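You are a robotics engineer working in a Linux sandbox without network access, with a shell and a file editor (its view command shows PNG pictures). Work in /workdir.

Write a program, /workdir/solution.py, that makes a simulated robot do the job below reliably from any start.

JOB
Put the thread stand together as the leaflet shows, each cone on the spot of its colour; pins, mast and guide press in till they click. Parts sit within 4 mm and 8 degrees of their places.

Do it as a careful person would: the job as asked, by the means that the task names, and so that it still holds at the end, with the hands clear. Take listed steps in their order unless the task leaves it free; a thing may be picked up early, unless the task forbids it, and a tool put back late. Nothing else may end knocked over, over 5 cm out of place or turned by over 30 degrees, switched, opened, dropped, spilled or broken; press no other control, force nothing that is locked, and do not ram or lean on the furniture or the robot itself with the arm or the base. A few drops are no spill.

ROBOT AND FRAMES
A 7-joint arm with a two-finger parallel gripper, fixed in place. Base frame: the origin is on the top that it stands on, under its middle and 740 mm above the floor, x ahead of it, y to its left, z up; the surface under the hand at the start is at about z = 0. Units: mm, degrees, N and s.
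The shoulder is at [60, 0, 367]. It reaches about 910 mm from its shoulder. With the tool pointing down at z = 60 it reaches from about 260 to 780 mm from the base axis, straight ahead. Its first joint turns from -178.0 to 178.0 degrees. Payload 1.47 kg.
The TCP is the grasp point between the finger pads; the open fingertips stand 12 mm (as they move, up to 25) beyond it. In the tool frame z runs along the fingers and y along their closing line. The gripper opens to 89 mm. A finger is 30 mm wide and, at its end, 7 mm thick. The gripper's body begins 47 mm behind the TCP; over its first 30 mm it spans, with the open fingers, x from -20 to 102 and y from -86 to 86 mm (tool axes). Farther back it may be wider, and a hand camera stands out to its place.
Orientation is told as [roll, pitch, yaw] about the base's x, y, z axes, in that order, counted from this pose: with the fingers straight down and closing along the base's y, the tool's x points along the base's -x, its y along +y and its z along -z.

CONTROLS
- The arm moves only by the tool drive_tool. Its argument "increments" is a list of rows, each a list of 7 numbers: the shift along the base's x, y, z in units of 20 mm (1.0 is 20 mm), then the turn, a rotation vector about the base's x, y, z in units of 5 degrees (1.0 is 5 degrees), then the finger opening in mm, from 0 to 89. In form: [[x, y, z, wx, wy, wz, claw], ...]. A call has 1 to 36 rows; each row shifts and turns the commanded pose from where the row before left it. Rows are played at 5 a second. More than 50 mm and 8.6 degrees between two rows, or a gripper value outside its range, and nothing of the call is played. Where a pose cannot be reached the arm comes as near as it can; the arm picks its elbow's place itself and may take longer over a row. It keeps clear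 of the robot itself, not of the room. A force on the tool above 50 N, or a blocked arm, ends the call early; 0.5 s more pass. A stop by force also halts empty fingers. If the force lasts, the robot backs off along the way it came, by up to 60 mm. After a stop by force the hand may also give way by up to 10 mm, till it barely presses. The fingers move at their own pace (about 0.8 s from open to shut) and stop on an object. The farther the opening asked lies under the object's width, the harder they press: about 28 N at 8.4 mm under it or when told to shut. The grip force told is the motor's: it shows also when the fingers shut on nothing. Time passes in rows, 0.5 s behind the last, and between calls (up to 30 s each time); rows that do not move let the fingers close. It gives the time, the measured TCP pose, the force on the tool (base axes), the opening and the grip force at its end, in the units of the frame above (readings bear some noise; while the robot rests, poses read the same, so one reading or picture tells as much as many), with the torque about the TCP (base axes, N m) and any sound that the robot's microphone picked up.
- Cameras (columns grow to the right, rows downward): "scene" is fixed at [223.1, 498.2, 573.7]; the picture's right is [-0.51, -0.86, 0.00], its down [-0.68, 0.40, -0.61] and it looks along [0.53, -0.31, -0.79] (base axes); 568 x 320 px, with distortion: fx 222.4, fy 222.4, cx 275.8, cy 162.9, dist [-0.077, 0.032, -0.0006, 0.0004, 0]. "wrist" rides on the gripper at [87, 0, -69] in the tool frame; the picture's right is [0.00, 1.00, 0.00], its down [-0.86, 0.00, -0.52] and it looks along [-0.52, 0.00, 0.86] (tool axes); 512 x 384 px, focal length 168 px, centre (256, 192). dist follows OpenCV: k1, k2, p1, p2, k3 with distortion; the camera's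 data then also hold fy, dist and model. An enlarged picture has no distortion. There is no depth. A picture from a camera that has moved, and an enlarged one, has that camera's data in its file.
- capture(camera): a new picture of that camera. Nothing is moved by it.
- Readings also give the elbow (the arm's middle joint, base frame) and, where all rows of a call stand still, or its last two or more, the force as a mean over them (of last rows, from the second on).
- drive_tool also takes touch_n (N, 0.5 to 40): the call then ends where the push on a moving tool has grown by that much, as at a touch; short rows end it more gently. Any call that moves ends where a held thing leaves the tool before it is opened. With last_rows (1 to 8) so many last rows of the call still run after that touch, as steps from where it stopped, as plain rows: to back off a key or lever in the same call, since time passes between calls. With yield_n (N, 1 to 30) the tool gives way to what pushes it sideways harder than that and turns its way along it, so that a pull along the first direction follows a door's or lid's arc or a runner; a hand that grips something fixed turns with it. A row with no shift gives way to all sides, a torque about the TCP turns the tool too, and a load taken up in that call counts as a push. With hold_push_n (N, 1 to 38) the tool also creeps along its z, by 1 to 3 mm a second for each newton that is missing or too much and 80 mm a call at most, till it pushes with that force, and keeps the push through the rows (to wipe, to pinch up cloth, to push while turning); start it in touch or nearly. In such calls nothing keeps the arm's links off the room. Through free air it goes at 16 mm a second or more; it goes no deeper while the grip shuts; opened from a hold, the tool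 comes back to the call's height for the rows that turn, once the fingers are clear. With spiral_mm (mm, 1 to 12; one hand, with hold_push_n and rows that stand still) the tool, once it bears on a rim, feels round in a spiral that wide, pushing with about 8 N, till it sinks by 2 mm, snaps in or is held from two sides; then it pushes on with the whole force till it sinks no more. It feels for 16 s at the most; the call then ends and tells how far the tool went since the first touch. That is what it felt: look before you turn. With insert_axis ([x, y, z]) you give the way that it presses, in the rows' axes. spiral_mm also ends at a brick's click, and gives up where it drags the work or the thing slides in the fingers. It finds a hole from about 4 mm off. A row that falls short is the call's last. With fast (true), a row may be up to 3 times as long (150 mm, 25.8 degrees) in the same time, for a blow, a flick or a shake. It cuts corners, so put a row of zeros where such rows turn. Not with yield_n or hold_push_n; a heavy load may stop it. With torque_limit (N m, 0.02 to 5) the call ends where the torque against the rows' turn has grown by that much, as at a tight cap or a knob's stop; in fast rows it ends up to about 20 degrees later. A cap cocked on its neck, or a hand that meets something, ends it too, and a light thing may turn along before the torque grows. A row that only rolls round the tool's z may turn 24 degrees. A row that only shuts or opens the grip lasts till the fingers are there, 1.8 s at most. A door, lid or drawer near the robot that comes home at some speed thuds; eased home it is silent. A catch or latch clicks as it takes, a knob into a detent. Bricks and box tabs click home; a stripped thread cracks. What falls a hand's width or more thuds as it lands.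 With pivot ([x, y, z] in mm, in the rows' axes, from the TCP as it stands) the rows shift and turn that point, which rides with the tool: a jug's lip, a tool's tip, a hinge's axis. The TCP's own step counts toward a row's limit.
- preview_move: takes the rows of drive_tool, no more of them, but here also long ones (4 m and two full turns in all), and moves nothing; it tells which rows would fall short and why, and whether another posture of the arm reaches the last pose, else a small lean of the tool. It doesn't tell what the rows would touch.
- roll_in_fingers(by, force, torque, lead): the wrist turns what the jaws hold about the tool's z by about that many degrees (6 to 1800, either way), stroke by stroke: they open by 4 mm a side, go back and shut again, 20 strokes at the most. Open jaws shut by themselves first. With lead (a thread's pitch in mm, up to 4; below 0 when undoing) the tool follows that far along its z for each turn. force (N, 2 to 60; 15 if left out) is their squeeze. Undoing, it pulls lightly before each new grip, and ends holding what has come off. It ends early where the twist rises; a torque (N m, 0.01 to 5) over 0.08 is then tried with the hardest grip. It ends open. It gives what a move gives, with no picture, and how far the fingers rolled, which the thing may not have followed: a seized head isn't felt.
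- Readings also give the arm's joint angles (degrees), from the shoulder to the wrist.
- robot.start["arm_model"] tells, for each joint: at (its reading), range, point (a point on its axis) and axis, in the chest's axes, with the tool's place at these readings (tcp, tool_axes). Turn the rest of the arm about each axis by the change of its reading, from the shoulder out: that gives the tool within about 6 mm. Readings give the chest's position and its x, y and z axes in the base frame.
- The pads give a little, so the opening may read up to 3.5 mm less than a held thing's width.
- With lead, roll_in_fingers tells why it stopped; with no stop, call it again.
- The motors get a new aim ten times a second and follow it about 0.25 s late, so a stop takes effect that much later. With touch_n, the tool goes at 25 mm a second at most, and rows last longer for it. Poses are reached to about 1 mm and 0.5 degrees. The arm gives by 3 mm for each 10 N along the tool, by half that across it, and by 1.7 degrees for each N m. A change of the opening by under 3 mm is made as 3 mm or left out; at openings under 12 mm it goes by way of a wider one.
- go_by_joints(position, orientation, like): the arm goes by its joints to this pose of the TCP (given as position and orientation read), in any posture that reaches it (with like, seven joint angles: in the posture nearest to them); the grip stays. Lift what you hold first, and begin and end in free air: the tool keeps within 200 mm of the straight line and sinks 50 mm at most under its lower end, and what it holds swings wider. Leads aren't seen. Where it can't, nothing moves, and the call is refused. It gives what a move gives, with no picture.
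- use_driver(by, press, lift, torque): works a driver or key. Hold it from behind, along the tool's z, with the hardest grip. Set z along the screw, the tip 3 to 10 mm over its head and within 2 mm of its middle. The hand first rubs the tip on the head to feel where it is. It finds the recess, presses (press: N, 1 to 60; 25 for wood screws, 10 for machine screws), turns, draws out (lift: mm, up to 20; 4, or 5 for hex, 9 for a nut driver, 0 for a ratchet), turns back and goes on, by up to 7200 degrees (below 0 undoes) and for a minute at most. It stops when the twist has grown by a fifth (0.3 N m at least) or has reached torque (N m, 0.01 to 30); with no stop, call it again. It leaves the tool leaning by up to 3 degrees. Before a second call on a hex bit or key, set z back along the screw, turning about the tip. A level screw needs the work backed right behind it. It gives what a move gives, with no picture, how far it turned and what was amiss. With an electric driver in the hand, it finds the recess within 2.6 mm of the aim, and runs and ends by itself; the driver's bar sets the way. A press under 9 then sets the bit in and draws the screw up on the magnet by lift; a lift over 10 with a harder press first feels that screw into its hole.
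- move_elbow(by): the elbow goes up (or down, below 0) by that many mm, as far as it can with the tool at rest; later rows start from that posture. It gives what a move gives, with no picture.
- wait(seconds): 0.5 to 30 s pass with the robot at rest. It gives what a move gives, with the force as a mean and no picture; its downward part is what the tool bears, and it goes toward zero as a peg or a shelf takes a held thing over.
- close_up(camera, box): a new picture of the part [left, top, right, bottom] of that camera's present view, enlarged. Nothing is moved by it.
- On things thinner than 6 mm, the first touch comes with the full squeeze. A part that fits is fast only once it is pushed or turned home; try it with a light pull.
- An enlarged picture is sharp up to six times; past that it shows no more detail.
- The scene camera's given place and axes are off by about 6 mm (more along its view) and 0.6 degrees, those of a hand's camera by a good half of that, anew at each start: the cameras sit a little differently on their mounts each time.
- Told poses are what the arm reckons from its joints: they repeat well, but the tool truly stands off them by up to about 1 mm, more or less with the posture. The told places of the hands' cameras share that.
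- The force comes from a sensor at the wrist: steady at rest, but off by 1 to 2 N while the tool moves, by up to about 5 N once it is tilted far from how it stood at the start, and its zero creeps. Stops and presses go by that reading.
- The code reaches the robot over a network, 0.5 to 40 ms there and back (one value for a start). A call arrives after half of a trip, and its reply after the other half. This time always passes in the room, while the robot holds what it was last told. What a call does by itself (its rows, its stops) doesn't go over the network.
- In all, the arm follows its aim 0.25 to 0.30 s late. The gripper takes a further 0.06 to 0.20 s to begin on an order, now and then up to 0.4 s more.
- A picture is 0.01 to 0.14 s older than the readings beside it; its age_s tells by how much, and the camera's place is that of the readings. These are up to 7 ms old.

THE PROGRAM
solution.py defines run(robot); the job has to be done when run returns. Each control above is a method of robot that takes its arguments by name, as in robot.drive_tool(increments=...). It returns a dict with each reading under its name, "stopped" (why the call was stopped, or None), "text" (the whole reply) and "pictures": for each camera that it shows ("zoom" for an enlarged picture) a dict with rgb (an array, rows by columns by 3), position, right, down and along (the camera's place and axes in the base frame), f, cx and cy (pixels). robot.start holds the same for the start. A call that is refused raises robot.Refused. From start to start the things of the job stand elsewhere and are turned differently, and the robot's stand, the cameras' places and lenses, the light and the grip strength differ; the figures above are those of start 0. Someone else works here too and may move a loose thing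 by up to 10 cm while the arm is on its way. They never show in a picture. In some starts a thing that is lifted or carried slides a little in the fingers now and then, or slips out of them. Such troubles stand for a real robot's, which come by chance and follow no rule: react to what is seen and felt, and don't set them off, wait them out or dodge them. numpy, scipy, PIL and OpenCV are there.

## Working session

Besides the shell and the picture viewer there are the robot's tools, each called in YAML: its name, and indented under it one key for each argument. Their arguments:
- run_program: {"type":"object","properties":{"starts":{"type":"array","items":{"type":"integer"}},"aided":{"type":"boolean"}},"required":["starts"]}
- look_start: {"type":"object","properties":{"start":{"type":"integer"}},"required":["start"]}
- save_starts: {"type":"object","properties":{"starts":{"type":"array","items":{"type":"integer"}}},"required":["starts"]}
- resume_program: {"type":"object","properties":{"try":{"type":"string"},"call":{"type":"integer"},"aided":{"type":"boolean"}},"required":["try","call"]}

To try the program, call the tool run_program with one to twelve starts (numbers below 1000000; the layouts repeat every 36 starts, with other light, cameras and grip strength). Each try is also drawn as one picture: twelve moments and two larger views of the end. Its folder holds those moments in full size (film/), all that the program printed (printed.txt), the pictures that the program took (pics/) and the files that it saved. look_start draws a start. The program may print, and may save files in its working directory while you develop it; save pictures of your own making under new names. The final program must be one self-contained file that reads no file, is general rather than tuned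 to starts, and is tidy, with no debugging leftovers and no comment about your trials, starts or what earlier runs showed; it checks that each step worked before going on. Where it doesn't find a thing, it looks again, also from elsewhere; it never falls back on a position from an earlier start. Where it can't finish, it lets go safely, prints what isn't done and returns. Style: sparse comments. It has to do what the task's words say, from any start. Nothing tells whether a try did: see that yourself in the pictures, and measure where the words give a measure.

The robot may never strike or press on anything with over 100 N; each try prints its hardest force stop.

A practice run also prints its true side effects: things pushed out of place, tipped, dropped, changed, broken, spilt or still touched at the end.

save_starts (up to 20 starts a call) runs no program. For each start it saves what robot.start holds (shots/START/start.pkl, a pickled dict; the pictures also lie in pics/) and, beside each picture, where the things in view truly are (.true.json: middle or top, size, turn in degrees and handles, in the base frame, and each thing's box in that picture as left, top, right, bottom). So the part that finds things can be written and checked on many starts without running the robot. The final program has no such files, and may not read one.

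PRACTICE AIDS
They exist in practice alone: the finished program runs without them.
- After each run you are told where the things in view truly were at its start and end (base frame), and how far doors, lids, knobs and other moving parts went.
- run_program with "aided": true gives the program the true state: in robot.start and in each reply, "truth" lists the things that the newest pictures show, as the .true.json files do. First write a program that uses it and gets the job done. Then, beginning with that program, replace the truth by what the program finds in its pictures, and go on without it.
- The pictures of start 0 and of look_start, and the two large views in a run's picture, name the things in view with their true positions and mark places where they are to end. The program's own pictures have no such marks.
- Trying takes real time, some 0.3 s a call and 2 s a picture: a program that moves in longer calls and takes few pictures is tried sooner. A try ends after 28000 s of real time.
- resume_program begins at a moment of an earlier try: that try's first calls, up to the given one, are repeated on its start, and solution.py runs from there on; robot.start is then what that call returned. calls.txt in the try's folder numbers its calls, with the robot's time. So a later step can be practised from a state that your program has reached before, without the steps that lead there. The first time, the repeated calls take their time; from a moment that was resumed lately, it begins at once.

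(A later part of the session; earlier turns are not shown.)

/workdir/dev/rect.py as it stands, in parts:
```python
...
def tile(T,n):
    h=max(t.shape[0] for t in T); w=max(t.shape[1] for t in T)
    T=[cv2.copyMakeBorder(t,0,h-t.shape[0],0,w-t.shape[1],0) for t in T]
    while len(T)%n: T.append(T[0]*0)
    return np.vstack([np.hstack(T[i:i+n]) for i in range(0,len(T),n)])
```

run_program:
  starts: [33]
  aided: true

```text
start 33: the program ran to its end; ended at 336 s after 248 calls; force stops 0; side effects: none; picture: runs/007_start33/film.png
truly, at the start (base frame, mm): thread stand base middle [516.0, -48.0, 11.0], turned -110.0 degrees; cone holder middle [334.0, 40.0, 23.0], turned 32.0 degrees; red thread cone middle [736.0, -150.0, 50.0], turned 92.0 degrees; cone holder middle [253.0, 137.0, 23.0], turned 33.0 degrees; blue thread cone middle [790.0, 25.0, 50.0], turned -13.0 degrees; spool pin middle [328.0, 261.0, 57.0], turned -42.0 degrees; spool pin middle [373.0, 221.0, 57.0], turned -42.0 degrees; stand mast middle [417.0, 180.0, 111.0], turned -42.0 degrees; thread guide middle [443.0, -264.0, 11.0], turned 152.0 degrees; leaflet middle [581.0, 247.0, 133.0], turned -43.0 degrees; parts board middle [373.0, 221.0, 11.0], turned -42.0 degrees
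truly, at the end (base frame, mm): thread stand base middle [517.0, -48.0, 11.0], turned -110.0 degrees; cone holder middle [251.0, 14.0, 23.0], turned 32.0 degrees; red thread cone middle [695.0, -126.0, 50.0], turned 91.0 degrees; cone holder middle [491.0, 7.0, 40.0], turned 131.0 degrees; blue thread cone middle [792.0, 25.0, 50.0], turned -14.0 degrees; spool pin middle [328.0, 261.0, 57.0], turned -54.0 degrees; spool pin middle [542.0, 12.0, 60.0], turned -145.0 degrees; stand mast middle [517.0, -48.0, 110.0], turned 70.0 degrees; thread guide middle [329.0, -83.0, 11.0], turned -80.0 degrees; leaflet middle [581.0, 247.0, 133.0], turned -43.0 degrees; parts board middle [372.0, 220.0, 11.0], turned -42.0 degrees
go [328. 261. 330.] -> [327.4, 260.5, 330.6] [0.0, -0.1, -41.9] [-0.2, 0.1, 0.0] 0.0 stopped in row 7: the held thing left the tool; the commanded pose is now the measured one
go [516. -48. 185.] -> [516.1, -47.6, 195.2] [-0.1, 0.1, -110.1] [0.0, 0.2, -0.5] 16.0 stopped in row 18: the force on the tool changed by as much as was asked; the commanded pose now lies on the row's line, as far along as the tool got
go [516. -48. 300.] -> [514.5, -48.9, 288.8] [0.0, -0.1, -110.1] [-0.6, 0.8, -0.6] 45.2 None
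go [537.9  12.1  65. ] -> [538.1, 12.1, 157.5] [0.1, 0.3, -146.8] [-0.1, 0.2, 0.6] 30.0 stopped in row 4: the force on the tool changed by as much as was asked; the commanded pose now lies on the row's line, as far along as the tool got
go [ 736. -150.  150.] -> [719.0, -140.2, 184.7] [0.3, 20.0, 167.7] [-0.4, 0.2, -0.9] 0.0 stopped in row 6: the held thing left the tool; the commanded pose is now the measured one
go [790.  25.  80.] -> [790.3, 24.7, 90.3] [0.1, 20.1, -178.4] [0.1, 0.5, -0.7] 42.0 stopped in row 18: the force on the tool changed by as much as was asked; the commanded pose now lies on the row's line, as far along as the tool got
go [516. -48. 330.] -> [529.2, -133.9, 351.0] [-0.3, 0.0, -61.1] [-0.5, 0.5, -0.1] 26.0 None
go [516. -48. 255.] -> [530.0, -133.8, 350.5] [-0.3, 0.0, -61.1] [-0.3, 0.5, -0.5] 26.0 None
go [516. -48. 205.] -> [489.5, -100.3, 274.5] [-6.3, 4.8, -63.8] [-0.3, 0.5, -0.3] 26.0 None
go [516. -48. 330.] -> [484.9, -94.5, 229.4] [-8.0, 6.0, -61.9] [0.0, 0.3, 0.0] 45.2 None
```

```bash
cd /workdir; cat $(ls -d runs/* | tail -1)/log.txt | cut -c1-420
```

```text
pin [328.5, 260.3, 94.7] [0.3, 0.3, -42.3] F [-0.4, 0.0, 0.0] T [-0.01, -0.05, 0.0] w 10.0 28.3 [([328.0, 261.0, 57.0], -42.0, 1)] ['mean force: [-0.37, 0.02, -0.04]', "joints allow a turn about the tool's z of: [310.0, -130.0]"]
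lift [327.9, 261.4, 101.2] [0.2, -0.1, -41.8] F [-0.2, -0.2, -0.3] T [0.02, -0.03, 0.0] w 10.0 27.6 [([328.0, 262.0, 63.0], -42.0, 1)] ["joints allow a turn about the tool's z of: [310.0, -130.0]"]
lift [328.0, 260.6, 129.4] [-0.3, 0.0, -42.3] F [-0.1, 0.1, -0.2] T [-0.02, -0.01, -0.02] w 10.0 28.1 [([328.0, 261.0, 91.0], -42.0, 0)] ["joints allow a turn about the tool's z of: [270.0, -80.0]"]
hover [494.9, -108.1, 124.7] [0.0, 0.0, -179.8] F [0.0, 0.1, 0.3] T [-0.03, -0.01, 0.0] w 0.0 21.4 [] ["joints allow a turn about the tool's z of: [230.0, -200.0]"]
touch [494.1, -107.8, 84.5] [0.0, 0.0, 179.7] F [-0.2, 0.1, 0.3] T [-0.02, -0.03, 0.0] w 0.0 21.6 [] ["joints allow a turn about the tool's z of: [230.0, -210.0]"]
  p [494.2, -107.7, 83.5] [0.0, 0.0, 179.7] F [-0.3, 0.1, 0.3] T [-0.02, -0.04, 0.0] w 0.0 21.4 [] ["joints allow a turn about the tool's z of: [230.0, -210.0]"]
  p [494.2, -107.7, 82.4] [0.0, 0.0, 179.7] F [-0.2, 0.1, 0.0] T [-0.02, -0.02, -0.01] w 0.0 20.7 [] ["joints allow a turn about the tool's z of: [230.0, -210.0]"]
  p [494.3, -108.0, 81.4] [0.0, 0.0, 179.7] F [-0.4, 0.2, -0.1] T [-0.03, -0.06, 0.0] w 0.0 20.9 [] ["joints allow a turn about the tool's z of: [230.0, -210.0]"]
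  p [494.2, -107.9, 80.5] [0.0, 0.0, 179.7] F [-0.3, 0.1, 0.0] T [-0.02, -0.05, -0.01] w 0.0 20.8 [] ["joints allow a turn about the tool's z of: [230.0, -210.0]"]
  p [494.3, -107.9, 80.7] [0.0, 0.0, 179.7] F [-0.3, 0.2, 0.1] T [-0.03, -0.04, 0.0] w 0.0 21.2 [] ["joints allow a turn about the tool's z of: [230.0, -210.0]"]
  p [494.3, -107.9, 79.4] [0.0, 0.0, 179.7] F [-0.1, 0.0, -0.1] T [0.0, -0.01, 0.0] w 0.0 21.4 [] ["joints allow a turn about the tool's z of: [230.0, -210.0]"]
  p [494.2, -107.9, 78.2] [0.0, 0.0, 179.7] F [-0.2, -0.1, 0.0] T [0.01, -0.04, 0.0] w 0.0 21.1 [] ["joints allow a turn about the tool's z of: [230.0, -210.0]"]
  p [494.1, -108.0, 76.9] [0.0, 0.0, 179.7] F [-0.1, -0.1, -0.1] T [0.01, -0.01, 0.0] w 0.0 21.4 [] ["joints allow a turn about the tool's z of: [230.0, -210.0]"]
  p [494.2, -107.8, 76.1] [0.0, 0.0, 179.7] F [-0.1, 0.1, 0.1] T [-0.02, -0.02, 0.0] w 0.0 20.4 [] ["joints allow a turn about the tool's z of: [230.0, -210.0]"]
  p [493.9, -107.8, 75.0] [0.0, 0.0, 179.7] F [-0.1, 0.0, 0.2] T [-0.01, -0.02, 0.0] w 0.0 21.4 [] ["joints allow a turn about the tool's z of: [230.0, -210.0]"]
  p [494.2, -107.8, 74.0] [0.0, 0.0, 179.7] F [-0.1, 0.0, 0.0] T [0.0, -0.01, 0.0] w 0.0 21.5 [] ["joints allow a turn about the tool's z of: [230.0, -210.0]"]
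  p [494.5, -107.7, 72.9] [0.0, 0.0, 179.7] F [-0.1, 0.1, 0.1] T [-0.01, -0.02, -0.01] w 0.0 21.2 [] ["joints allow a turn about the tool's z of: [230.0, -210.0]"]
  p [494.3, -107.8, 71.8] [0.0, 0.0, 179.7] F [-0.3, 0.0, 0.0] T [0.0, -0.05, 0.0] w 0.0 20.9 [] ["joints allow a turn about the tool's z of: [230.0, -210.0]"]
  p [494.4, -107.9, 70.8] [0.0, 0.0, 179.7] F [-0.2, 0.1, 0.0] T [-0.02, -0.03, 0.0] w 0.0 21.5 [] ["joints allow a turn about the tool's z of: [230.0, -210.0]"]
  p [494.4, -107.7, 69.7] [0.0, 0.0, 179.7] F [-0.3, 0.1, -0.1] T [-0.01, -0.05, 0.0] w 0.0 21.0 [] ["joints allow a turn about the tool's z of: [230.0, -210.0]"]
  p [494.0, -107.8, 68.5] [0.0, 0.0, 179.7] F [-0.3, 0.1, -0.1] T [-0.01, -0.05, 0.01] w 0.0 21.3 [] ["joints allow a turn about the tool's z of: [230.0, -210.0]"]
  p [494.3, -107.6, 67.7] [0.0, 0.0, 179.7] F [-0.1, 0.0, 0.1] T [0.01, -0.02, 0.0] w 0.0 21.0 [] ["joints allow a turn about the tool's z of: [230.0, -210.0]"]
  p [494.2, -107.4, 66.3] [0.0, 0.0, 179.7] F [-0.1, 0.0, -0.1] T [0.0, -0.01, 0.0] w 0.0 22.0 [] ["joints allow a turn about the tool's z of: [230.0, -210.0]"]
  p [494.5, -107.6, 65.4] [0.0, 0.0, 179.7] F [-0.2, -0.1, 0.1] T [0.01, -0.03, 0.0] w 0.0 21.3 [] ["joints allow a turn about the tool's z of: [230.0, -210.0]"]
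  p [494.4, -107.6, 64.5] [0.0, -0.1, 179.7] F [-0.1, 0.0, 0.0] T [0.0, -0.02, 0.0] w 0.0 21.9 [] ["joints allow a turn about the tool's z of: [230.0, -210.0]"]
  p [494.6, -107.6, 64.6] [0.0, 0.0, 179.7] F [-0.2, 0.2, -0.1] T [-0.03, -0.03, 0.0] w 0.0 21.8 [] ["joints allow a turn about the tool's z of: [230.0, -210.0]"]
  p [494.6, -107.7, 63.6] [0.0, 0.0, 179.7] F [-0.3, 0.0, -0.1] T [0.0, -0.05, -0.01] w 0.0 21.3 [] ["joints allow a turn about the tool's z of: [230.0, -210.0]"]
  p [494.8, -107.5, 62.5] [0.0, 0.0, 179.7] F [-0.1, 0.0, 0.1] T [0.0, -0.02, 0.0] w 0.0 21.3 [] ["joints allow a turn about the tool's z of: [230.0, -210.0]"]
  p [494.5, -107.4, 61.5] [0.0, 0.0, 179.7] F [-0.1, 0.0, 0.0] T [0.0, -0.02, 0.0] w 0.0 21.7 [] ["joints allow a turn about the tool's z of: [230.0, -210.0]"]
  p [494.7, -107.5, 60.2] [0.0, 0.0, 179.7] F [-0.1, 0.1, 0.1] T [-0.01, -0.02, 0.0] w 0.0 21.3 [] ["joints allow a turn about the tool's z of: [230.0, -210.0]"]
  p [494.5, -107.4, 59.3] [0.0, 0.0, 179.7] F [-0.1, 0.2, 0.1] T [-0.02, -0.02, 0.0] w 0.0 21.0 [] ["joints allow a turn about the tool's z of: [230.0, -210.0]"]
  p [494.4, -107.5, 58.2] [0.0, 0.0, 179.7] F [-0.2, 0.4, 0.0] T [-0.07, -0.02, 0.0] w 0.0 21.6 [] ["joints allow a turn about the tool's z of: [230.0, -210.0]"]
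  p [494.5, -107.4, 57.1] [0.0, 0.0, 179.7] F [-0.3, 0.2, -0.2] T [-0.03, -0.04, 0.0] w 0.0 21.2 [] ["joints allow a turn about the tool's z of: [230.0, -210.0]"]
  p [494.6, -107.2, 55.9] [0.0, 0.0, 179.7] F [-0.1, 0.1, -0.1] T [-0.02, -0.02, 0.0] w 0.0 21.0 [] ["joints allow a turn about the tool's z of: [230.0, -210.0]"]
  p [494.5, -107.6, 55.1] [0.0, 0.0, 179.7] F [-0.3, 0.1, -0.1] T [-0.01, -0.04, 0.0] w 0.0 21.3 [] ["joints allow a turn about the tool's z of: [230.0, -210.0]"]
  p [494.6, -107.6, 53.7] [0.0, 0.0, 179.7] F [-0.3, 0.3, -0.1] T [-0.05, -0.03, 0.0] w 0.0 21.6 [] ["joints allow a turn about the tool's z of: [230.0, -210.0]"]
  p [494.8, -107.3, 52.9] [0.0, 0.0, 179.7] F [-0.2, 0.2, 0.1] T [-0.04, -0.03, 0.0] w 0.0 21.8 [] ["joints allow a turn about the tool's z of: [230.0, -210.0]"]
  p [493.6, -108.1, 51.9] [0.0, 0.0, 179.7] F [0.0, 0.1, -0.1] T [-0.02, 0.01, 0.0] w 0.0 21.0 [] ["joints allow a turn about the tool's z of: [230.0, -210.0]"]
  p [494.9, -107.4, 50.9] [0.0, 0.0, 179.7] F [-0.3, 0.1, -0.1] T [-0.01, -0.04, 0.0] w 0.0 21.3 [] ["joints allow a turn about the tool's z of: [230.0, -210.0]"]
  p [493.8, -108.1, 49.5] [0.0, 0.0, 179.7] F [-0.1, 0.2, -0.1] T [-0.04, -0.02, 0.0] w 0.0 21.6 [] ["joints allow a turn about the tool's z of: [230.0, -210.0]"]
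  p [494.7, -107.6, 48.6] [0.0, 0.0, 179.7] F [-0.2, 0.1, 0.1] T [-0.03, -0.03, -0.01] w 0.0 21.4 [] ["joints allow a turn about the tool's z of: [230.0, -210.0]"]
  p [493.9, -108.0, 47.5] [0.0, 0.0, 179.7] F [-0.2, 0.2, -0.1] T [-0.04, -0.02, 0.0] w 0.0 21.4 [] ["joints allow a turn about the tool's z of: [230.0, -210.0]"]
  p [494.6, -107.9, 46.9] [0.0, 0.0, 179.7] F [0.1, -0.4, -0.2] T [0.03, -0.01, -0.01] w 0.0 21.1 [] ["joints allow a turn about the tool's z of: [230.0, -210.0]"]
  p [494.7, -107.5, 46.6] [0.0, 0.0, 179.7] F [0.0, -0.2, -0.2] T [0.01, 0.0, 0.0] w 0.0 21.7 [] ["joints allow a turn about the tool's z of: [230.0, -210.0]"]
  p [494.8, -107.7, 45.5] [0.0, 0.0, 179.7] F [-1.3, 0.5, 2.6] T [-0.02, -0.04, 0.0] w 0.0 21.0 [] ["joints allow a turn about the tool's z of: [230.0, -210.0]"]
open [494.4, -107.4, 45.3] [0.0, 0.0, 179.7] F [-0.4, -0.1, 1.2] T [0.01, -0.07, 0.01] w 40.0 0.0 [] ['mean force: [-0.38, -0.23, 1.39]', "joints allow a turn about the tool's z of: [230.0, -210.0]"]
pin2 [373.7, 220.8, 96.0] [0.1, -0.1, -78.8] F [-0.1, 0.2, 0.0] T [-0.03, -0.01, 0.0] w 40.0 0.1 [] ["joints allow a turn about the tool's z of: [290.0, -160.0]"]
pin [373.2, 220.5, 95.9] [0.1, -0.1, -78.8] F [-0.4, 0.4, 0.0] T [-0.07, -0.01, 0.0] w 10.0 27.6 [([373.0, 221.0, 57.0], -42.0, 0)] ['mean force: [-0.33, 0.23, 0.18]', "joints allow a turn about the tool's z of: [290.0, -160.0]"]
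hover [538.1, 12.1, 125.2] [0.2, -0.1, 179.8] F [0.0, 0.2, 0.0] T [-0.06, 0.03, 0.0] w 10.0 8.1 [([538.0, 12.0, 67.0], -147.0, 0)] ["joints allow a turn about the tool's z of: [210.0, -220.0]"]
spiral [544.8, 11.9, 60.1] [-0.3, 2.6, -179.7] F [-0.7, -0.1, 0.2] T [-0.01, -0.13, 0.0] w 9.6 28.0 [([542.0, 12.0, 59.0], -146.0, 5)] ['mean force: [-0.55, 0.11, 14.82]', "joints allow a turn about the tool's z of: [220.0, -220.0]", 'the tool went since the first touch: [5.3, -0.5, -63.1]', 'stopped in row 3: it sank and bears again, or is held from two sides; the commanded pose is now the measured one']
open [544.8, 11.9, 60.6] [-0.3, 2.6, -179.7] F [-0.6, 0.1, 1.1] T [0.0, -0.06, 0.0] w 39.6 0.0 [([542.0, 12.0, 59.0], -146.0, 4)] ['mean force: [-0.6, 0.05, 0.88]', "joints allow a turn about the tool's z of: [220.0, -220.0]"]
mast [416.5, 179.7, 194.9] [0.2, 0.2, 138.1] F [0.1, 0.3, -0.2] T [-0.01, -0.04, 0.01] w 16.0 28.4 [([417.0, 180.0, 111.0], -42.0, 0)] ['mean force: [-0.08, 0.23, -0.16]', "joints allow a turn about the tool's z of: [100.0, -240.0]"]
lift [417.0, 179.7, 230.7] [0.1, -0.2, 138.1] F [-0.4, 0.3, -1.1] T [-0.05, -0.06, 0.0] w 16.0 27.9 [([417.0, 180.0, 146.0], -42.0, 1)] ["joints allow a turn about the tool's z of: [110.0, -240.0]"]
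hover [515.3, -47.7, 225.4] [0.3, 0.2, -109.6] F [0.0, 0.5, -0.9] T [-0.09, 0.0, 0.0] w 16.0 28.0 [([516.0, -47.0, 141.0], 70.0, 0)] ["joints allow a turn about the tool's z of: [250.0, -90.0]"]
touch [516.1, -47.6, 195.2] [-0.1, 0.1, -110.1] F [0.0, 0.2, -0.5] T [-0.04, -0.07, 0.0] w 16.0 28.4 [([516.0, -47.0, 111.0], 70.0, 0)] ["joints allow a turn about the tool's z of: [260.0, -100.0]", "stopped in row 18: the force on the tool changed by as much as was asked; the commanded pose now lies on the row's line, as far along as the tool got"]
  p [516.5, -47.6, 195.1] [-0.2, 0.0, -110.1] F [-0.4, 0.3, 2.2] T [-0.04, -0.01, 0.0] w 16.0 28.0 [([516.0, -47.0, 111.0], 70.0, 0)] ["joints allow a turn about the tool's z of: [290.0, -100.0]"]
  p [517.0, -47.8, 195.0] [-0.3, 0.0, -110.1] F [-0.9, 0.3, 4.5] T [-0.03, 0.07, 0.0] w 16.0 28.0 [([517.0, -47.0, 111.0], 70.0, 0)] ["joints allow a turn about the tool's z of: [290.0, -100.0]"]
  p [516.6, -47.7, 195.0] [-0.1, 0.0, -110.1] F [-0.8, 0.0, 5.5] T [-0.03, 0.0, 0.0] w 16.0 27.2 [([517.0, -47.0, 111.0], 70.0, 0)] ["joints allow a turn about the tool's z of: [290.0, -100.0]"]
  p [517.0, -48.2, 195.0] [-0.2, 0.2, -110.1] F [-1.2, 0.6, 7.6] T [-0.01, 0.09, 0.0] w 16.0 27.7 [([517.0, -47.0, 111.0], 70.0, 0)] ["joints allow a turn about the tool's z of: [290.0, -100.0]"]
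  p [517.2, -48.0, 195.0] [-0.1, 0.1, -110.1] F [-1.4, 0.3, 9.2] T [-0.02, 0.11, 0.01] w 16.0 27.5 [([517.0, -47.0, 111.0], 70.0, 0)] ["joints allow a turn about the tool's z of: [290.0, -100.0]"]
  p [517.4, -47.7, 195.1] [-0.1, 0.0, -110.1] F [-1.8, 0.2, 10.7] T [-0.05, 0.13, 0.01] w 16.0 28.2 [([517.0, -47.0, 111.0], 70.0, 0)] ["joints allow a turn about the tool's z of: [290.0, -100.0]"]
  p [518.2, -47.8, 194.7] [-0.2, 0.0, -110.1] F [-2.3, 0.1, 12.8] T [-0.05, 0.19, 0.0] w 16.0 27.7 [([518.0, -47.0, 111.0], 70.0, 1)] ["joints allow a turn about the tool's z of: [290.0, -100.0]"]
  p [518.1, -47.8, 194.7] [-0.2, 0.0, -110.1] F [-2.2, 0.2, 12.7] T [-0.07, 0.2, 0.0] w 16.0 28.3 [([518.0, -47.0, 111.0], 70.0, 1)] ["joints allow a turn about the tool's z of: [290.0, -100.0]"]
  p [518.0, -47.7, 194.7] [-0.1, 0.0, -110.1] F [-2.1, -0.1, 14.4] T [-0.06, 0.23, 0.0] w 16.0 28.0 [([518.0, -47.0, 111.0], 70.0, 1)] ["joints allow a turn about the tool's z of: [290.0, -100.0]"]
  p [518.5, -48.1, 194.7] [-0.2, 0.1, -110.1] F [-2.4, 0.3, 16.2] T [-0.05, 0.32, 0.0] w 16.0 27.2 [([518.0, -48.0, 111.0], 70.0, 1)] ["joints allow a turn about the tool's z of: [290.0, -100.0]"]
  p [518.8, -48.0, 194.8] [-0.2, 0.0, -110.1] F [-2.7, 0.1, 17.7] T [-0.04, 0.36, 0.0] w 16.0 28.4 [([518.0, -48.0, 111.0], 70.0, 1)] ["joints allow a turn about the tool's z of: [290.0, -100.0]"]
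  p [519.4, -48.3, 194.9] [-0.3, 0.0, -110.1] F [-3.0, 0.0, 19.4] T [-0.06, 0.43, 0.01] w 16.0 27.5 [([518.0, -48.0, 110.0], 70.0, 1)] ["joints allow a turn about the tool's z of: [290.0, -100.0]"]
  p [516.6, -48.3, 193.1] [-0.1, 0.1, -110.1] F [-9.9, 0.5, 21.7] T [-0.05, 0.22, 0.0] w 16.0 27.7 [([517.0, -48.0, 110.0], 70.0, 0)] ["joints allow a turn about the tool's z of: [290.0, -100.0]", 'heard: snap']
  p [516.7, -48.4, 193.1] [-0.1, 0.1, -110.2] F [-11.9, 0.3, 25.2] T [-0.03, 0.26, 0.02] w 16.0 27.9 [([517.0, -48.0, 110.0], 70.0, 0)] ["joints allow a turn about the tool's z of: [290.0, -100.0]"]
  p [516.7, -47.8, 190.5] [-0.2, 0.1, -110.2] F [-10.6, 0.9, 21.9] T [-0.06, 0.2, 0.0] w 16.0 27.7 [([517.0, -48.0, 110.0], 70.0, 0)] ["joints allow a turn about the tool's z of: [290.0, -100.0]"]
  p [516.6, -47.8, 190.5] [-0.1, 0.1, -110.2] F [-9.3, 0.9, 22.3] T [-0.03, 0.23, 0.0] w 16.0 28.1 [([517.0, -48.0, 110.0], 70.0, 0)] ["joints allow a turn about the tool's z of: [290.0, -100.0]"]
  p [516.6, -47.8, 190.5] [-0.1, 0.1, -110.2] F [-10.4, 1.1, 24.3] T [-0.04, 0.23, -0.01] w 16.0 28.7 [([517.0, -48.0, 110.0], 70.0, 0)] ["joints allow a turn about the tool's z of: [290.0, -100.0]"]
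  p [516.6, -47.8, 190.5] [-0.1, 0.2, -110.2] F [-11.3, 1.2, 26.5] T [-0.03, 0.28, 0.0] w 16.0 28.0 [([517.0, -48.0, 110.0], 70.0, 0)] ["joints allow a turn about the tool's z of: [290.0, -100.0]"]
  p [516.8, -47.6, 187.4] [-0.1, 0.2, -110.1] F [-8.8, 1.2, 22.0] T [-0.02, 0.2, 0.0] w 16.0 28.2 [([517.0, -48.0, 110.0], 70.0, 0)] ["joints allow a turn about the tool's z of: [290.0, -100.0]"]
  p [516.9, -47.7, 187.3] [-0.2, 0.2, -110.1] F [-11.2, 2.4, 25.4] T [-0.02, 0.24, -0.03] w 16.0 28.0 [([517.0, -48.0, 110.0], 70.0, 0)] ["joints allow a turn about the tool's z of: [290.0, -100.0]"]
  p [516.9, -47.6, 187.2] [-0.1, 0.2, -110.2] F [-11.3, 1.1, 26.7] T [0.0, 0.26, 0.0] w 16.0 28.0 [([517.0, -48.0, 110.0], 70.0, 0)] ["joints allow a turn about the tool's z of: [290.0, -100.0]"]
  p [516.8, -47.3, 183.8] [-0.1, 0.2, -110.1] F [-9.0, 1.4, 21.8] T [-0.03, 0.22, 0.0] w 16.0 26.9 [([517.0, -48.0, 110.0], 70.0, 0)] ["joints allow a turn about the tool's z of: [290.0, -100.0]"]
  p [516.9, -47.3, 183.7] [-0.1, 0.2, -110.1] F [-10.4, 2.4, 23.3] T [-0.03, 0.22, -0.01] w 16.0 27.9 [([517.0, -48.0, 110.0], 70.0, 0)] ["joints allow a turn about the tool's z of: [290.0, -100.0]"]
  p [517.0, -47.3, 183.7] [-0.2, 0.2, -110.1] F [-11.5, 2.6, 25.4] T [-0.02, 0.25, -0.02] w 16.0 28.0 [([517.0, -48.0, 110.0], 70.0, 0)] ["joints allow a turn about the tool's z of: [290.0, -100.0]"]
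  p [517.1, -47.4, 183.6] [-0.2, 0.2, -110.1] F [-12.5, 2.7, 27.3] T [-0.03, 0.28, -0.01] w 16.0 28.1 [([517.0, -48.0, 110.0], 70.0, 0)] ["joints allow a turn about the tool's z of: [290.0, -100.0]"]
  p [517.2, -47.0, 179.8] [-0.2, 0.2, -110.1] F [-10.3, 2.4, 22.0] T [-0.01, 0.21, -0.01] w 16.0 28.1 [([517.0, -48.0, 110.0], 70.0, 0)] ["joints allow a turn about the tool's z of: [290.0, -100.0]"]
< truncated lines 82-84 >
...low a turn about the tool's z of: [290.0, -100.0]"]
  p [517.2, -47.0, 176.0] [-0.2, 0.1, -110.1] F [-9.9, 2.6, 22.4] T [-0.02, 0.22, -0.01] w 16.0 28.0 [([517.0, -48.0, 110.0], 70.0, 0)] ["joints allow a turn about the tool's z of: [290.0, -100.0]"]
  p [517.2, -47.0, 176.0] [-0.2, 0.1, -110.1] F [-10.4, 2.4, 23.5] T [0.0, 0.23, -0.02] w 16.0 27.9 [([517.0, -48.0, 110.0], 70.0, 0)] ["joints allow a turn about the tool's z of: [290.0, -100.0]"]
  p [517.2, -47.0, 176.0] [-0.1, 0.2, -110.1] F [-9.9, 3.4, 24.7] T [-0.01, 0.24, -0.04] w 16.0 27.7 [([517.0, -48.0, 110.0], 70.0, 0)] ["joints allow a turn about the tool's z of: [290.0, -100.0]"]
  p [517.0, -46.9, 173.1] [-0.1, 0.2, -110.1] F [-8.5, 3.3, 22.6] T [0.0, 0.24, -0.06] w 16.0 28.2 [([517.0, -48.0, 110.0], 70.0, 0)] ["joints allow a turn about the tool's z of: [290.0, -100.0]"]
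  p [517.0, -46.9, 173.1] [-0.1, 0.2, -110.1] F [-9.7, 3.5, 25.1] T [-0.01, 0.25, -0.05] w 16.0 28.1 [([517.0, -48.0, 110.0], 70.0, 0)] ["joints allow a turn about the tool's z of: [290.0, -100.0]"]
  p [517.0, -46.9, 173.0] [-0.1, 0.2, -110.1] F [-10.8, 3.5, 27.1] T [0.0, 0.27, -0.03] w 16.0 27.2 [([517.0, -48.0, 110.0], 70.0, 0)] ["joints allow a turn about the tool's z of: [290.0, -100.0]"]
  p [517.2, -46.7, 169.9] [-0.1, 0.2, -110.0] F [-9.0, 3.1, 22.2] T [0.04, 0.16, -0.03] w 16.0 27.3 [([517.0, -48.0, 110.0], 70.0, 0)] ["joints allow a turn about the tool's z of: [290.0, -100.0]"]
  p [517.2, -46.7, 169.8] [-0.1, 0.2, -110.0] F [-9.3, 3.2, 23.0] T [0.03, 0.15, -0.03] w 16.0 28.1 [([517.0, -48.0, 110.0], 70.0, 0)] ["joints allow a turn about the tool's z of: [290.0, -100.0]"]
  p [517.2, -46.7, 169.8] [-0.1, 0.2, -110.0] F [-10.2, 3.3, 25.0] T [0.03, 0.22, -0.03] w 16.0 27.6 [([517.0, -48.0, 110.0], 70.0, 0)] ["joints allow a turn about the tool's z of: [290.0, -100.0]"]
  p [517.2, -46.7, 169.8] [-0.1, 0.2, -110.0] F [-11.2, 3.6, 27.2] T [0.0, 0.26, -0.04] w 16.0 27.8 [([517.0, -48.0, 110.0], 70.0, 0)] ["joints allow a turn about the tool's z of: [290.0, -100.0]"]
  p [517.3, -46.8, 166.3] [-0.1, 0.2, -110.0] F [-8.8, 3.2, 22.3] T [0.03, 0.15, -0.04] w 16.0 27.5 [([517.0, -48.0, 110.0], 70.0, 0)] ["joints allow a turn about the tool's z of: [290.0, -100.0]"]
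open [517.2, -46.7, 166.3] [-0.1, 0.2, -110.0] F [-0.4, 0.2, -0.2] T [-0.03, -0.05, 0.0] w 45.2 0.1 [([517.0, -48.0, 110.0], 70.0, 0)] ['mean force: [-0.45, 0.25, -0.16]', "joints allow a turn about the tool's z of: [290.0, -100.0]"]
holder [334.5, 40.2, 49.6] [0.1, 0.3, -159.7] F [-0.2, 0.1, -0.2] T [-0.02, -0.03, 0.0] w 0.0 22.4 [] ['mean force: [-0.39, 0.22, -0.24]', "joints allow a turn about the tool's z of: [240.0, -220.0]"]
lift [333.3, 40.6, 100.3] [0.2, -0.2, -160.3] F [-0.6, 0.0, -0.6] T [0.0, -0.08, 0.0] w 0.0 23.0 [] ["joints allow a turn about the tool's z of: [180.0, -160.0]"]
down [493.6, -108.3, 64.4] [-0.1, 0.0, 107.1] F [-0.5, 0.2, -0.4] T [-0.02, -0.06, 0.0] w 0.0 23.0 [] ["joints allow a turn about the tool's z of: [160.0, -280.0]"]
open [493.5, -108.2, 64.7] [-0.3, 0.4, 106.9] F [-0.4, 0.3, -0.2] T [-0.05, -0.05, 0.0] w 44.8 0.0 [] ['mean force: [-0.42, 0.26, -0.26]', "joints allow a turn about the tool's z of: [160.0, -280.0]"]
holder [254.4, 137.7, 50.1] [0.0, 0.0, -160.1] F [-0.1, 0.5, -0.2] T [-0.05, -0.02, -0.01] w 30.0 27.4 [([253.0, 137.0, 23.0], 33.0, 0)] ['mean force: [-0.25, 0.38, -0.21]', "joints allow a turn about the tool's z of: [210.0, -250.0]"]
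lift [251.8, 137.2, 99.9] [0.0, 0.0, -160.1] F [-0.3, 0.1, -0.5] T [-0.02, -0.03, 0.0] w 30.0 27.9 [([250.0, 137.0, 72.0], 33.0, 0)] ["joints allow a turn about the tool's z of: [50.0, -200.0]"]
down [538.1, 12.1, 157.5] [0.1, 0.3, -146.8] F [-0.1, 0.2, 0.6] T [-0.1, -0.05, 0.0] w 30.0 27.3 [([537.0, 11.0, 130.0], 47.0, 1)] ["joints allow a turn about the tool's z of: [250.0, -180.0]", "stopped in row 4: the force on the tool changed by as much as was asked; the commanded pose now lies on the row's line, as far along as the tool got"]
open [537.2, 12.0, 157.2] [0.1, 0.3, -146.8] F [-0.2, 0.5, -0.5] T [-0.08, -0.03, 0.0] w 45.2 0.1 [] ['mean force: [-0.18, 0.36, -0.31]', "joints allow a turn about the tool's z of: [250.0, -180.0]"]
cone [736.3, -149.8, 85.8] [-0.1, 20.1, 167.7] F [-0.4, 0.2, -0.7] T [-0.04, -0.08, -0.01] w 42.8 27.7 [([736.0, -150.0, 50.0], 91.0, 0)] ['mean force: [-0.42, 0.28, -0.71]', "joints allow a turn about the tool's z of: [210.0, -210.0]"]
lift [736.0, -149.9, 149.3] [-0.1, 20.1, 167.7] F [-0.4, 0.2, -1.8] T [-0.04, -0.09, 0.0] w 42.8 27.4 [([736.0, -150.0, 114.0], 91.0, 0)] ["joints allow a turn about the tool's z of: [210.0, -210.0]"]
 [649.3, -100.8, 329.5] [-0.1, -0.1, 167.5] F [-0.2, 0.2, -1.5] T [-0.03, -0.03, -0.01] w 42.8 27.7 [([638.0, -98.0, 296.0], 91.0, 20)] ["joints allow a turn about the tool's z of: [180.0, -190.0]"]
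down [735.8, -151.1, 79.6] [0.3, 20.0, 167.7] F [-0.4, 0.3, -0.9] T [-0.05, -0.09, 0.0] w 0.0 22.5 [] ["joints allow a turn about the tool's z of: [210.0, -210.0]"]
cone [790.1, 24.9, 84.1] [-0.2, 19.9, -178.1] F [-0.3, 0.2, -0.6] T [-0.02, -0.06, -0.01] w 43.2 27.8 [([790.0, 26.0, 50.0], -13.0, 0)] ['mean force: [-0.31, 0.28, -0.64]', "joints allow a turn about the tool's z of: [200.0, -200.0]"]
lift [790.2, 24.9, 149.4] [0.3, 20.1, -177.9] F [-0.2, 0.4, -1.5] T [-0.05, -0.06, -0.02] w 43.2 27.3 [([791.0, 25.0, 115.0], -13.0, 0)] ["joints allow a turn about the tool's z of: [200.0, -200.0]"]
 [649.9, -100.3, 329.0] [0.2, -0.3, -178.0] F [-0.1, 0.2, -0.8] T [-0.03, -0.01, 0.0] w 43.2 27.7 [([639.0, -100.0, 297.0], -14.0, 20)] ["joints allow a turn about the tool's z of: [200.0, -170.0]"]
down [790.3, 24.7, 90.3] [0.1, 20.1, -178.4] F [0.1, 0.5, -0.7] T [-0.06, -0.08, -0.02] w 42.0 24.8 [([792.0, 25.0, 50.0], -14.0, 0)] ["joints allow a turn about the tool's z of: [200.0, -200.0]", "stopped in row 18: the force on the tool changed by as much as was asked; the commanded pose now lies on the row's line, as far along as the tool got"]
guide [443.3, -263.9, 28.3] [0.0, -0.1, 152.2] F [-0.2, 0.5, -0.2] T [-0.06, -0.02, 0.0] w 26.0 28.1 [([443.0, -264.0, 11.0], 152.0, 0)] ['mean force: [-0.24, 0.46, -0.26]', "joints allow a turn about the tool's z of: [230.0, -210.0]"]
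lift [442.3, -263.5, 79.8] [0.0, -0.1, 152.2] F [-0.4, 0.3, -0.8] T [-0.04, -0.04, 0.0] w 26.0 28.3 [([443.0, -263.0, 63.0], 152.0, 0)] ["joints allow a turn about the tool's z of: [220.0, -210.0]"]
hover [530.0, -133.8, 350.5] [-0.3, 0.0, -61.1] F [-0.3, 0.5, -0.5] T [-0.07, -0.03, 0.01] w 26.0 27.5 [([530.0, -133.0, 333.0], -61.0, 0)] ['out of reach, approached as far as the arm can: row 1 (row 1: joint 7 at its end (1 is at the shoulder); short by 19.0 mm and 7.0 degrees)', "joints allow a turn about the tool's z of: [0.0, -350.0]"]
touch [489.5, -100.3, 274.5] [-6.3, 4.8, -63.8] F [-0.3, 0.5, -0.3] T [-0.08, -0.03, 0.01] w 26.0 28.2 [([487.0, -100.0, 257.0], -64.0, 8)] ["joints allow a turn about the tool's z of: [0.0, -350.0]"]
  p [489.2, -100.3, 273.1] [-6.4, 4.8, -63.8] F [0.0, 0.4, -0.6] T [-0.08, 0.01, 0.02] w 26.0 28.1 [([487.0, -100.0, 256.0], -64.0, 8)] ["joints allow a turn about the tool's z of: [0.0, -350.0]"]
  p [489.3, -100.3, 272.1] [-6.4, 4.8, -63.9] F [0.1, 0.6, -0.3] T [-0.1, 0.02, 0.02] w 26.0 28.0 [([487.0, -100.0, 255.0], -64.0, 8)] ["joints allow a turn about the tool's z of: [0.0, -350.0]"]
  p [489.4, -100.1, 270.7] [-6.3, 4.8, -63.8] F [-0.1, 0.5, -0.3] T [-0.09, -0.02, 0.02] w 26.0 27.8 [([487.0, -100.0, 254.0], -64.0, 8)] ["joints allow a turn about the tool's z of: [0.0, -350.0]"]
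  p [489.3, -100.0, 269.7] [-6.3, 4.8, -63.8] F [0.0, 0.4, -0.4] T [-0.06, 0.02, 0.01] w 26.0 27.6 [([487.0, -99.0, 253.0], -64.0, 8)] ["joints allow a turn about the tool's z of: [0.0, -350.0]"]
  p [489.8, -101.0, 270.5] [-6.3, 4.8, -63.8] F [0.0, 0.6, -0.4] T [-0.1, 0.01, 0.01] w 26.0 27.2 [([488.0, -100.0, 253.0], -64.0, 8)] ["joints allow a turn about the tool's z of: [0.0, -350.0]"]
  p [489.8, -100.9, 269.2] [-6.3, 4.8, -63.8] F [-0.1, 0.6, -0.4] T [-0.09, 0.0, 0.01] w 26.0 28.4 [([488.0, -100.0, 252.0], -64.0, 8)] ["joints allow a turn about the tool's z of: [0.0, -350.0]"]
  p [489.2, -99.9, 267.0] [-6.9, 4.7, -63.4] F [0.0, 0.4, -0.5] T [-0.06, 0.01, 0.01] w 26.0 27.9 [([487.0, -100.0, 250.0], -63.0, 8)] ["joints allow a turn about the tool's z of: [0.0, -350.0]"]
  p [488.7, -99.3, 264.8] [-6.9, 4.7, -63.4] F [-0.3, 0.5, -0.4] T [-0.07, -0.04, 0.01] w 26.0 27.9 [([486.0, -99.0, 248.0], -63.0, 8)] ["joints allow a turn about the tool's z of: [0.0, -350.0]"]
  p [488.9, -99.4, 264.0] [-6.9, 4.7, -63.4] F [-0.1, 0.3, -0.5] T [-0.05, 0.01, 0.0] w 26.0 28.0 [([486.0, -99.0, 247.0], -63.0, 8)] ["joints allow a turn about the tool's z of: [0.0, -350.0]"]
  p [488.9, -99.4, 264.0] [-6.8, 4.7, -63.4] F [-0.2, 0.3, -0.6] T [-0.04, -0.02, 0.0] w 26.0 27.7 [([486.0, -99.0, 247.0], -63.0, 8)] ["joints allow a turn about the tool's z of: [0.0, -350.0]"]
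  p [488.8, -99.3, 262.9] [-6.8, 4.7, -63.4] F [-0.2, 0.5, -0.4] T [-0.07, -0.02, 0.01] w 26.0 27.8 [([486.0, -99.0, 246.0], -63.0, 8)] ["joints allow a turn about the tool's z of: [0.0, -350.0]"]
  p [489.0, -99.4, 260.8] [-6.9, 5.2, -63.4] F [-0.1, 0.4, -0.6] T [-0.04, 0.01, 0.01] w 26.0 27.7 [([486.0, -99.0, 244.0], -63.0, 9)] ["joints allow a turn about the tool's z of: [0.0, -350.0]"]
  p [488.5, -98.6, 259.4] [-6.9, 5.2, -63.4] F [-0.2, 0.6, -0.5] T [-0.09, -0.02, 0.02] w 26.0 27.4 [([486.0, -98.0, 242.0], -63.0, 9)] ["joints allow a turn about the tool's z of: [0.0, -350.0]"]
  p [488.2, -98.7, 258.1] [-6.9, 5.2, -63.4] F [-0.2, 0.4, -0.5] T [-0.06, -0.01, 0.01] w 26.0 27.6 [([486.0, -98.0, 241.0], -63.0, 9)] ["joints allow a turn about the tool's z of: [0.0, -350.0]"]
  p [487.8, -97.9, 257.1] [-6.9, 5.2, -63.4] F [-0.2, 0.2, -0.3] T [-0.03, -0.01, 0.0] w 26.0 27.8 [([485.0, -97.0, 240.0], -63.0, 9)] ["joints allow a turn about the tool's z of: [0.0, -350.0]"]
  p [487.6, -98.0, 255.9] [-6.9, 5.2, -63.4] F [-0.4, 0.4, -0.5] T [-0.06, -0.05, 0.01] w 26.0 27.9 [([485.0, -97.0, 239.0], -63.0, 9)] ["joints allow a turn about the tool's z of: [0.0, -350.0]"]
  p [487.6, -98.0, 256.0] [-6.9, 5.2, -63.4] F [-0.2, 0.5, -0.4] T [-0.07, -0.01, 0.01] w 26.0 28.2 [([485.0, -97.0, 239.0], -63.0, 9)] ["joints allow a turn about the tool's z of: [0.0, -350.0]"]
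  p [488.2, -98.7, 254.9] [-7.4, 5.2, -62.9] F [-0.2, 0.3, -0.4] T [-0.05, -0.01, 0.0] w 26.0 28.3 [([486.0, -98.0, 238.0], -63.0, 9)] ["joints allow a turn about the tool's z of: [0.0, -350.0]"]
  p [487.8, -97.9, 253.1] [-7.4, 5.1, -62.9] F [0.0, 0.4, -0.5] T [-0.07, 0.01, 0.01] w 26.0 27.8 [([485.0, -97.0, 236.0], -63.0, 9)] ["joints allow a turn about the tool's z of: [0.0, -350.0]"]
  p [488.3, -98.9, 253.0] [-7.4, 5.2, -62.9] F [-0.1, 0.4, -0.6] T [-0.05, 0.01, 0.01] w 26.0 27.6 [([486.0, -98.0, 236.0], -63.0, 9)] ["joints allow a turn about the tool's z of: [0.0, -350.0]"]
  p [488.2, -98.8, 251.7] [-7.4, 5.1, -62.9] F [0.0, 0.4, -0.5] T [-0.05, 0.02, 0.0] w 26.0 28.0 [([486.0, -98.0, 235.0], -63.0, 9)] ["joints allow a turn about the tool's z of: [0.0, -350.0]"]
  p [487.3, -97.2, 249.6] [-7.4, 5.1, -62.9] F [0.0, 0.3, -0.4] T [-0.05, 0.01, 0.0] w 26.0 27.9 [([485.0, -97.0, 232.0], -63.0, 9)] ["joints allow a turn about the tool's z of: [0.0, -350.0]"]
  p [486.3, -97.7, 248.8] [-7.4, 5.2, -62.9] F [-0.1, 0.3, -0.6] T [-0.05, -0.01, 0.01] w 26.0 28.4 [([484.0, -97.0, 232.0], -63.0, 9)] ["joints allow a turn about the tool's z of: [0.0, -350.0]"]
  p [486.2, -97.5, 247.5] [-7.4, 5.2, -62.9] F [0.0, 0.5, -0.4] T [-0.07, 0.01, 0.01] w 26.0 28.1 [([484.0, -97.0, 230.0], -63.0, 9)] ["joints allow a turn about the tool's z of: [0.0, -350.0]"]
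  p [487.5, -97.6, 246.8] [-7.4, 5.2, -62.9] F [-0.1, 0.5, -0.4] T [-0.08, 0.0, 0.01] w 26.0 28.0 [([485.0, -97.0, 230.0], -63.0, 9)] ["joints allow a turn about the tool's z of: [0.0, -350.0]"]
  p [487.1, -97.0, 245.4] [-7.4, 5.7, -62.4] F [-0.1, 0.4, -0.6] T [-0.06, -0.01, 0.02] w 26.0 27.6 [([484.0, -96.0, 229.0], -62.0, 9)] ["joints allow a turn about the tool's z of: [0.0, -350.0]"]
  p [486.4, -96.4, 243.7] [-7.5, 5.7, -62.4] F [0.0, 0.6, -0.3] T [-0.09, 0.0, 0.02] w 26.0 27.5 [([484.0, -96.0, 227.0], -62.0, 9)] ["joints allow a turn about the tool's z of: [0.0, -350.0]"]
  p [486.3, -96.3, 242.8] [-7.4, 5.6, -62.4] F [-0.1, 0.5, -0.4] T [-0.07, 0.0, 0.02] w 26.0 27.6 [([484.0, -96.0, 226.0], -62.0, 9)] ["joints allow a turn about the tool's z of: [0.0, -350.0]"]
  p [486.3, -96.2, 241.8] [-7.5, 5.6, -62.4] F [-0.1, 0.8, -0.6] T [-0.11, 0.0, 0.02] w 26.0 28.0 [([484.0, -96.0, 225.0], -62.0, 9)] ["joints allow a turn about the tool's z of: [0.0, -350.0]"]
  p [486.1, -96.1, 241.5] [-7.4, 5.7, -62.4] F [0.1, 0.5, -0.4] T [-0.07, 0.02, 0.01] w 26.0 27.8 [([483.0, -96.0, 224.0], -62.0, 9)] ["joints allow a turn about the tool's z of: [0.0, -350.0]"]
  p [487.0, -97.1, 240.8] [-8.0, 5.6, -62.4] F [-0.3, 0.6, -0.3] T [-0.09, -0.03, 0.01] w 26.0 28.1 [([484.0, -97.0, 224.0], -62.0, 10)] ["joints allow a turn about the tool's z of: [0.0, -350.0]"]
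  p [486.1, -96.3, 240.0] [-7.9, 5.6, -62.5] F [0.1, 0.6, -0.4] T [-0.09, 0.03, 0.01] w 26.0 27.9 [([483.0, -96.0, 223.0], -62.0, 10)] ["joints allow a turn about the tool's z of: [0.0, -350.0]"]
  p [486.0, -96.3, 237.4] [-7.9, 5.6, -62.4] F [0.1, 0.6, -0.5] T [-0.1, 0.02, 0.02] w 26.0 28.2 [([483.0, -96.0, 221.0], -62.0, 10)] ["joints allow a turn about the tool's z of: [0.0, -350.0]"]
  p [485.7, -95.4, 236.2] [-7.9, 5.6, -62.4] F [-0.1, 0.6, -0.4] T [-0.09, 0.0, 0.02] w 26.0 28.0 [([483.0, -95.0, 219.0], -62.0, 10)] ["joints allow a turn about the tool's z of: [0.0, -350.0]"]
  p [485.6, -95.4, 235.3] [-7.9, 5.6, -62.4] F [0.0, 0.6, -0.2] T [-0.09, 0.0, 0.01] w 26.0 27.9 [([483.0, -95.0, 218.0], -62.0, 10)] ["joints allow a turn about the tool's z of: [0.0, -350.0]"]
  p [485.5, -95.7, 234.2] [-8.0, 5.6, -62.5] F [-0.2, 0.6, -0.2] T [-0.09, -0.02, 0.01] w 26.0 28.0 [([483.0, -95.0, 217.0], -62.0, 10)] ["joints allow a turn about the tool's z of: [0.0, -350.0]"]
  p [485.5, -95.6, 234.0] [-7.9, 5.6, -62.5] F [-0.3, 0.5, -0.3] T [-0.08, -0.03, 0.01] w 26.0 28.1 [([483.0, -95.0, 217.0], -62.0, 10)] ["joints allow a turn about the tool's z of: [0.0, -350.0]"]
  p [485.5, -95.3, 231.7] [-7.9, 5.6, -62.0] F [0.1, 0.6, -0.4] T [-0.08, 0.02, 0.01] w 26.0 27.6 [([483.0, -95.0, 215.0], -62.0, 10)] ["joints allow a turn about the tool's z of: [0.0, -350.0]"]
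  p [486.1, -96.4, 232.9] [-7.9, 5.6, -62.0] F [-0.1, 0.5, -0.4] T [-0.07, 0.0, 0.01] w 26.0 27.5 [([483.0, -96.0, 216.0], -62.0, 10)] ["joints allow a turn about the tool's z of: [0.0, -350.0]"]
  p [485.5, -95.5, 230.5] [-8.0, 5.6, -62.0] F [-0.1, 0.4, -0.5] T [-0.06, 0.01, 0.01] w 26.0 27.9 [([483.0, -95.0, 213.0], -62.0, 10)] ["joints allow a turn about the tool's z of: [0.0, -350.0]"]
open [485.6, -95.6, 230.5] [-8.0, 6.1, -62.0] F [-0.1, 0.8, -0.3] T [-0.13, 0.01, 0.02] w 45.2 0.1 [] ['mean force: [-0.02, 0.61, -0.26]', "joints allow a turn about the tool's z of: [0.0, -350.0]", 'heard: thud']
```

```bash
cd /workdir
python3 - <<'E'
import sys,glob; sys.path.insert(0,'dev')
from rect import *
L=pickle.load(open('runs/007_start33/log.pkl','rb'))
print([l['tag'] for l in L])
T=[];S=[]
for l in L:
    im=l['pic']['rgb'][:,:,::-1].copy()
    cv2.putText(im,l['tag'],(5,15),0,.5,(0,255,255),1)
    (T if im.shape[1]==512 else S).append(im)
print(len(T),len(S))
cv2.imwrite('dev/a.png',tile([T[i] for i in (0,3,4,5,9,10,11,12,13,16,17)],4))
cv2.imwrite('dev/b.png',tile(S[1:],3))
E
```

```text
['pin', 'pinheld', 'pinside', 'pinhover', 'masttop', 'mastheld', 'mastside', 'masthover', 'holder', 'holderheld', 'holderside', 'holderhover', 'holder', 'holderheld', 'holderside', 'holderhover', 'cone', 'coneheld', 'coneside', 'conebottom', 'cone', 'coneheld', 'coneside', 'conebottom', 'guide', 'guideheld', 'guidebottom', 'guidehover']
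19 9
```

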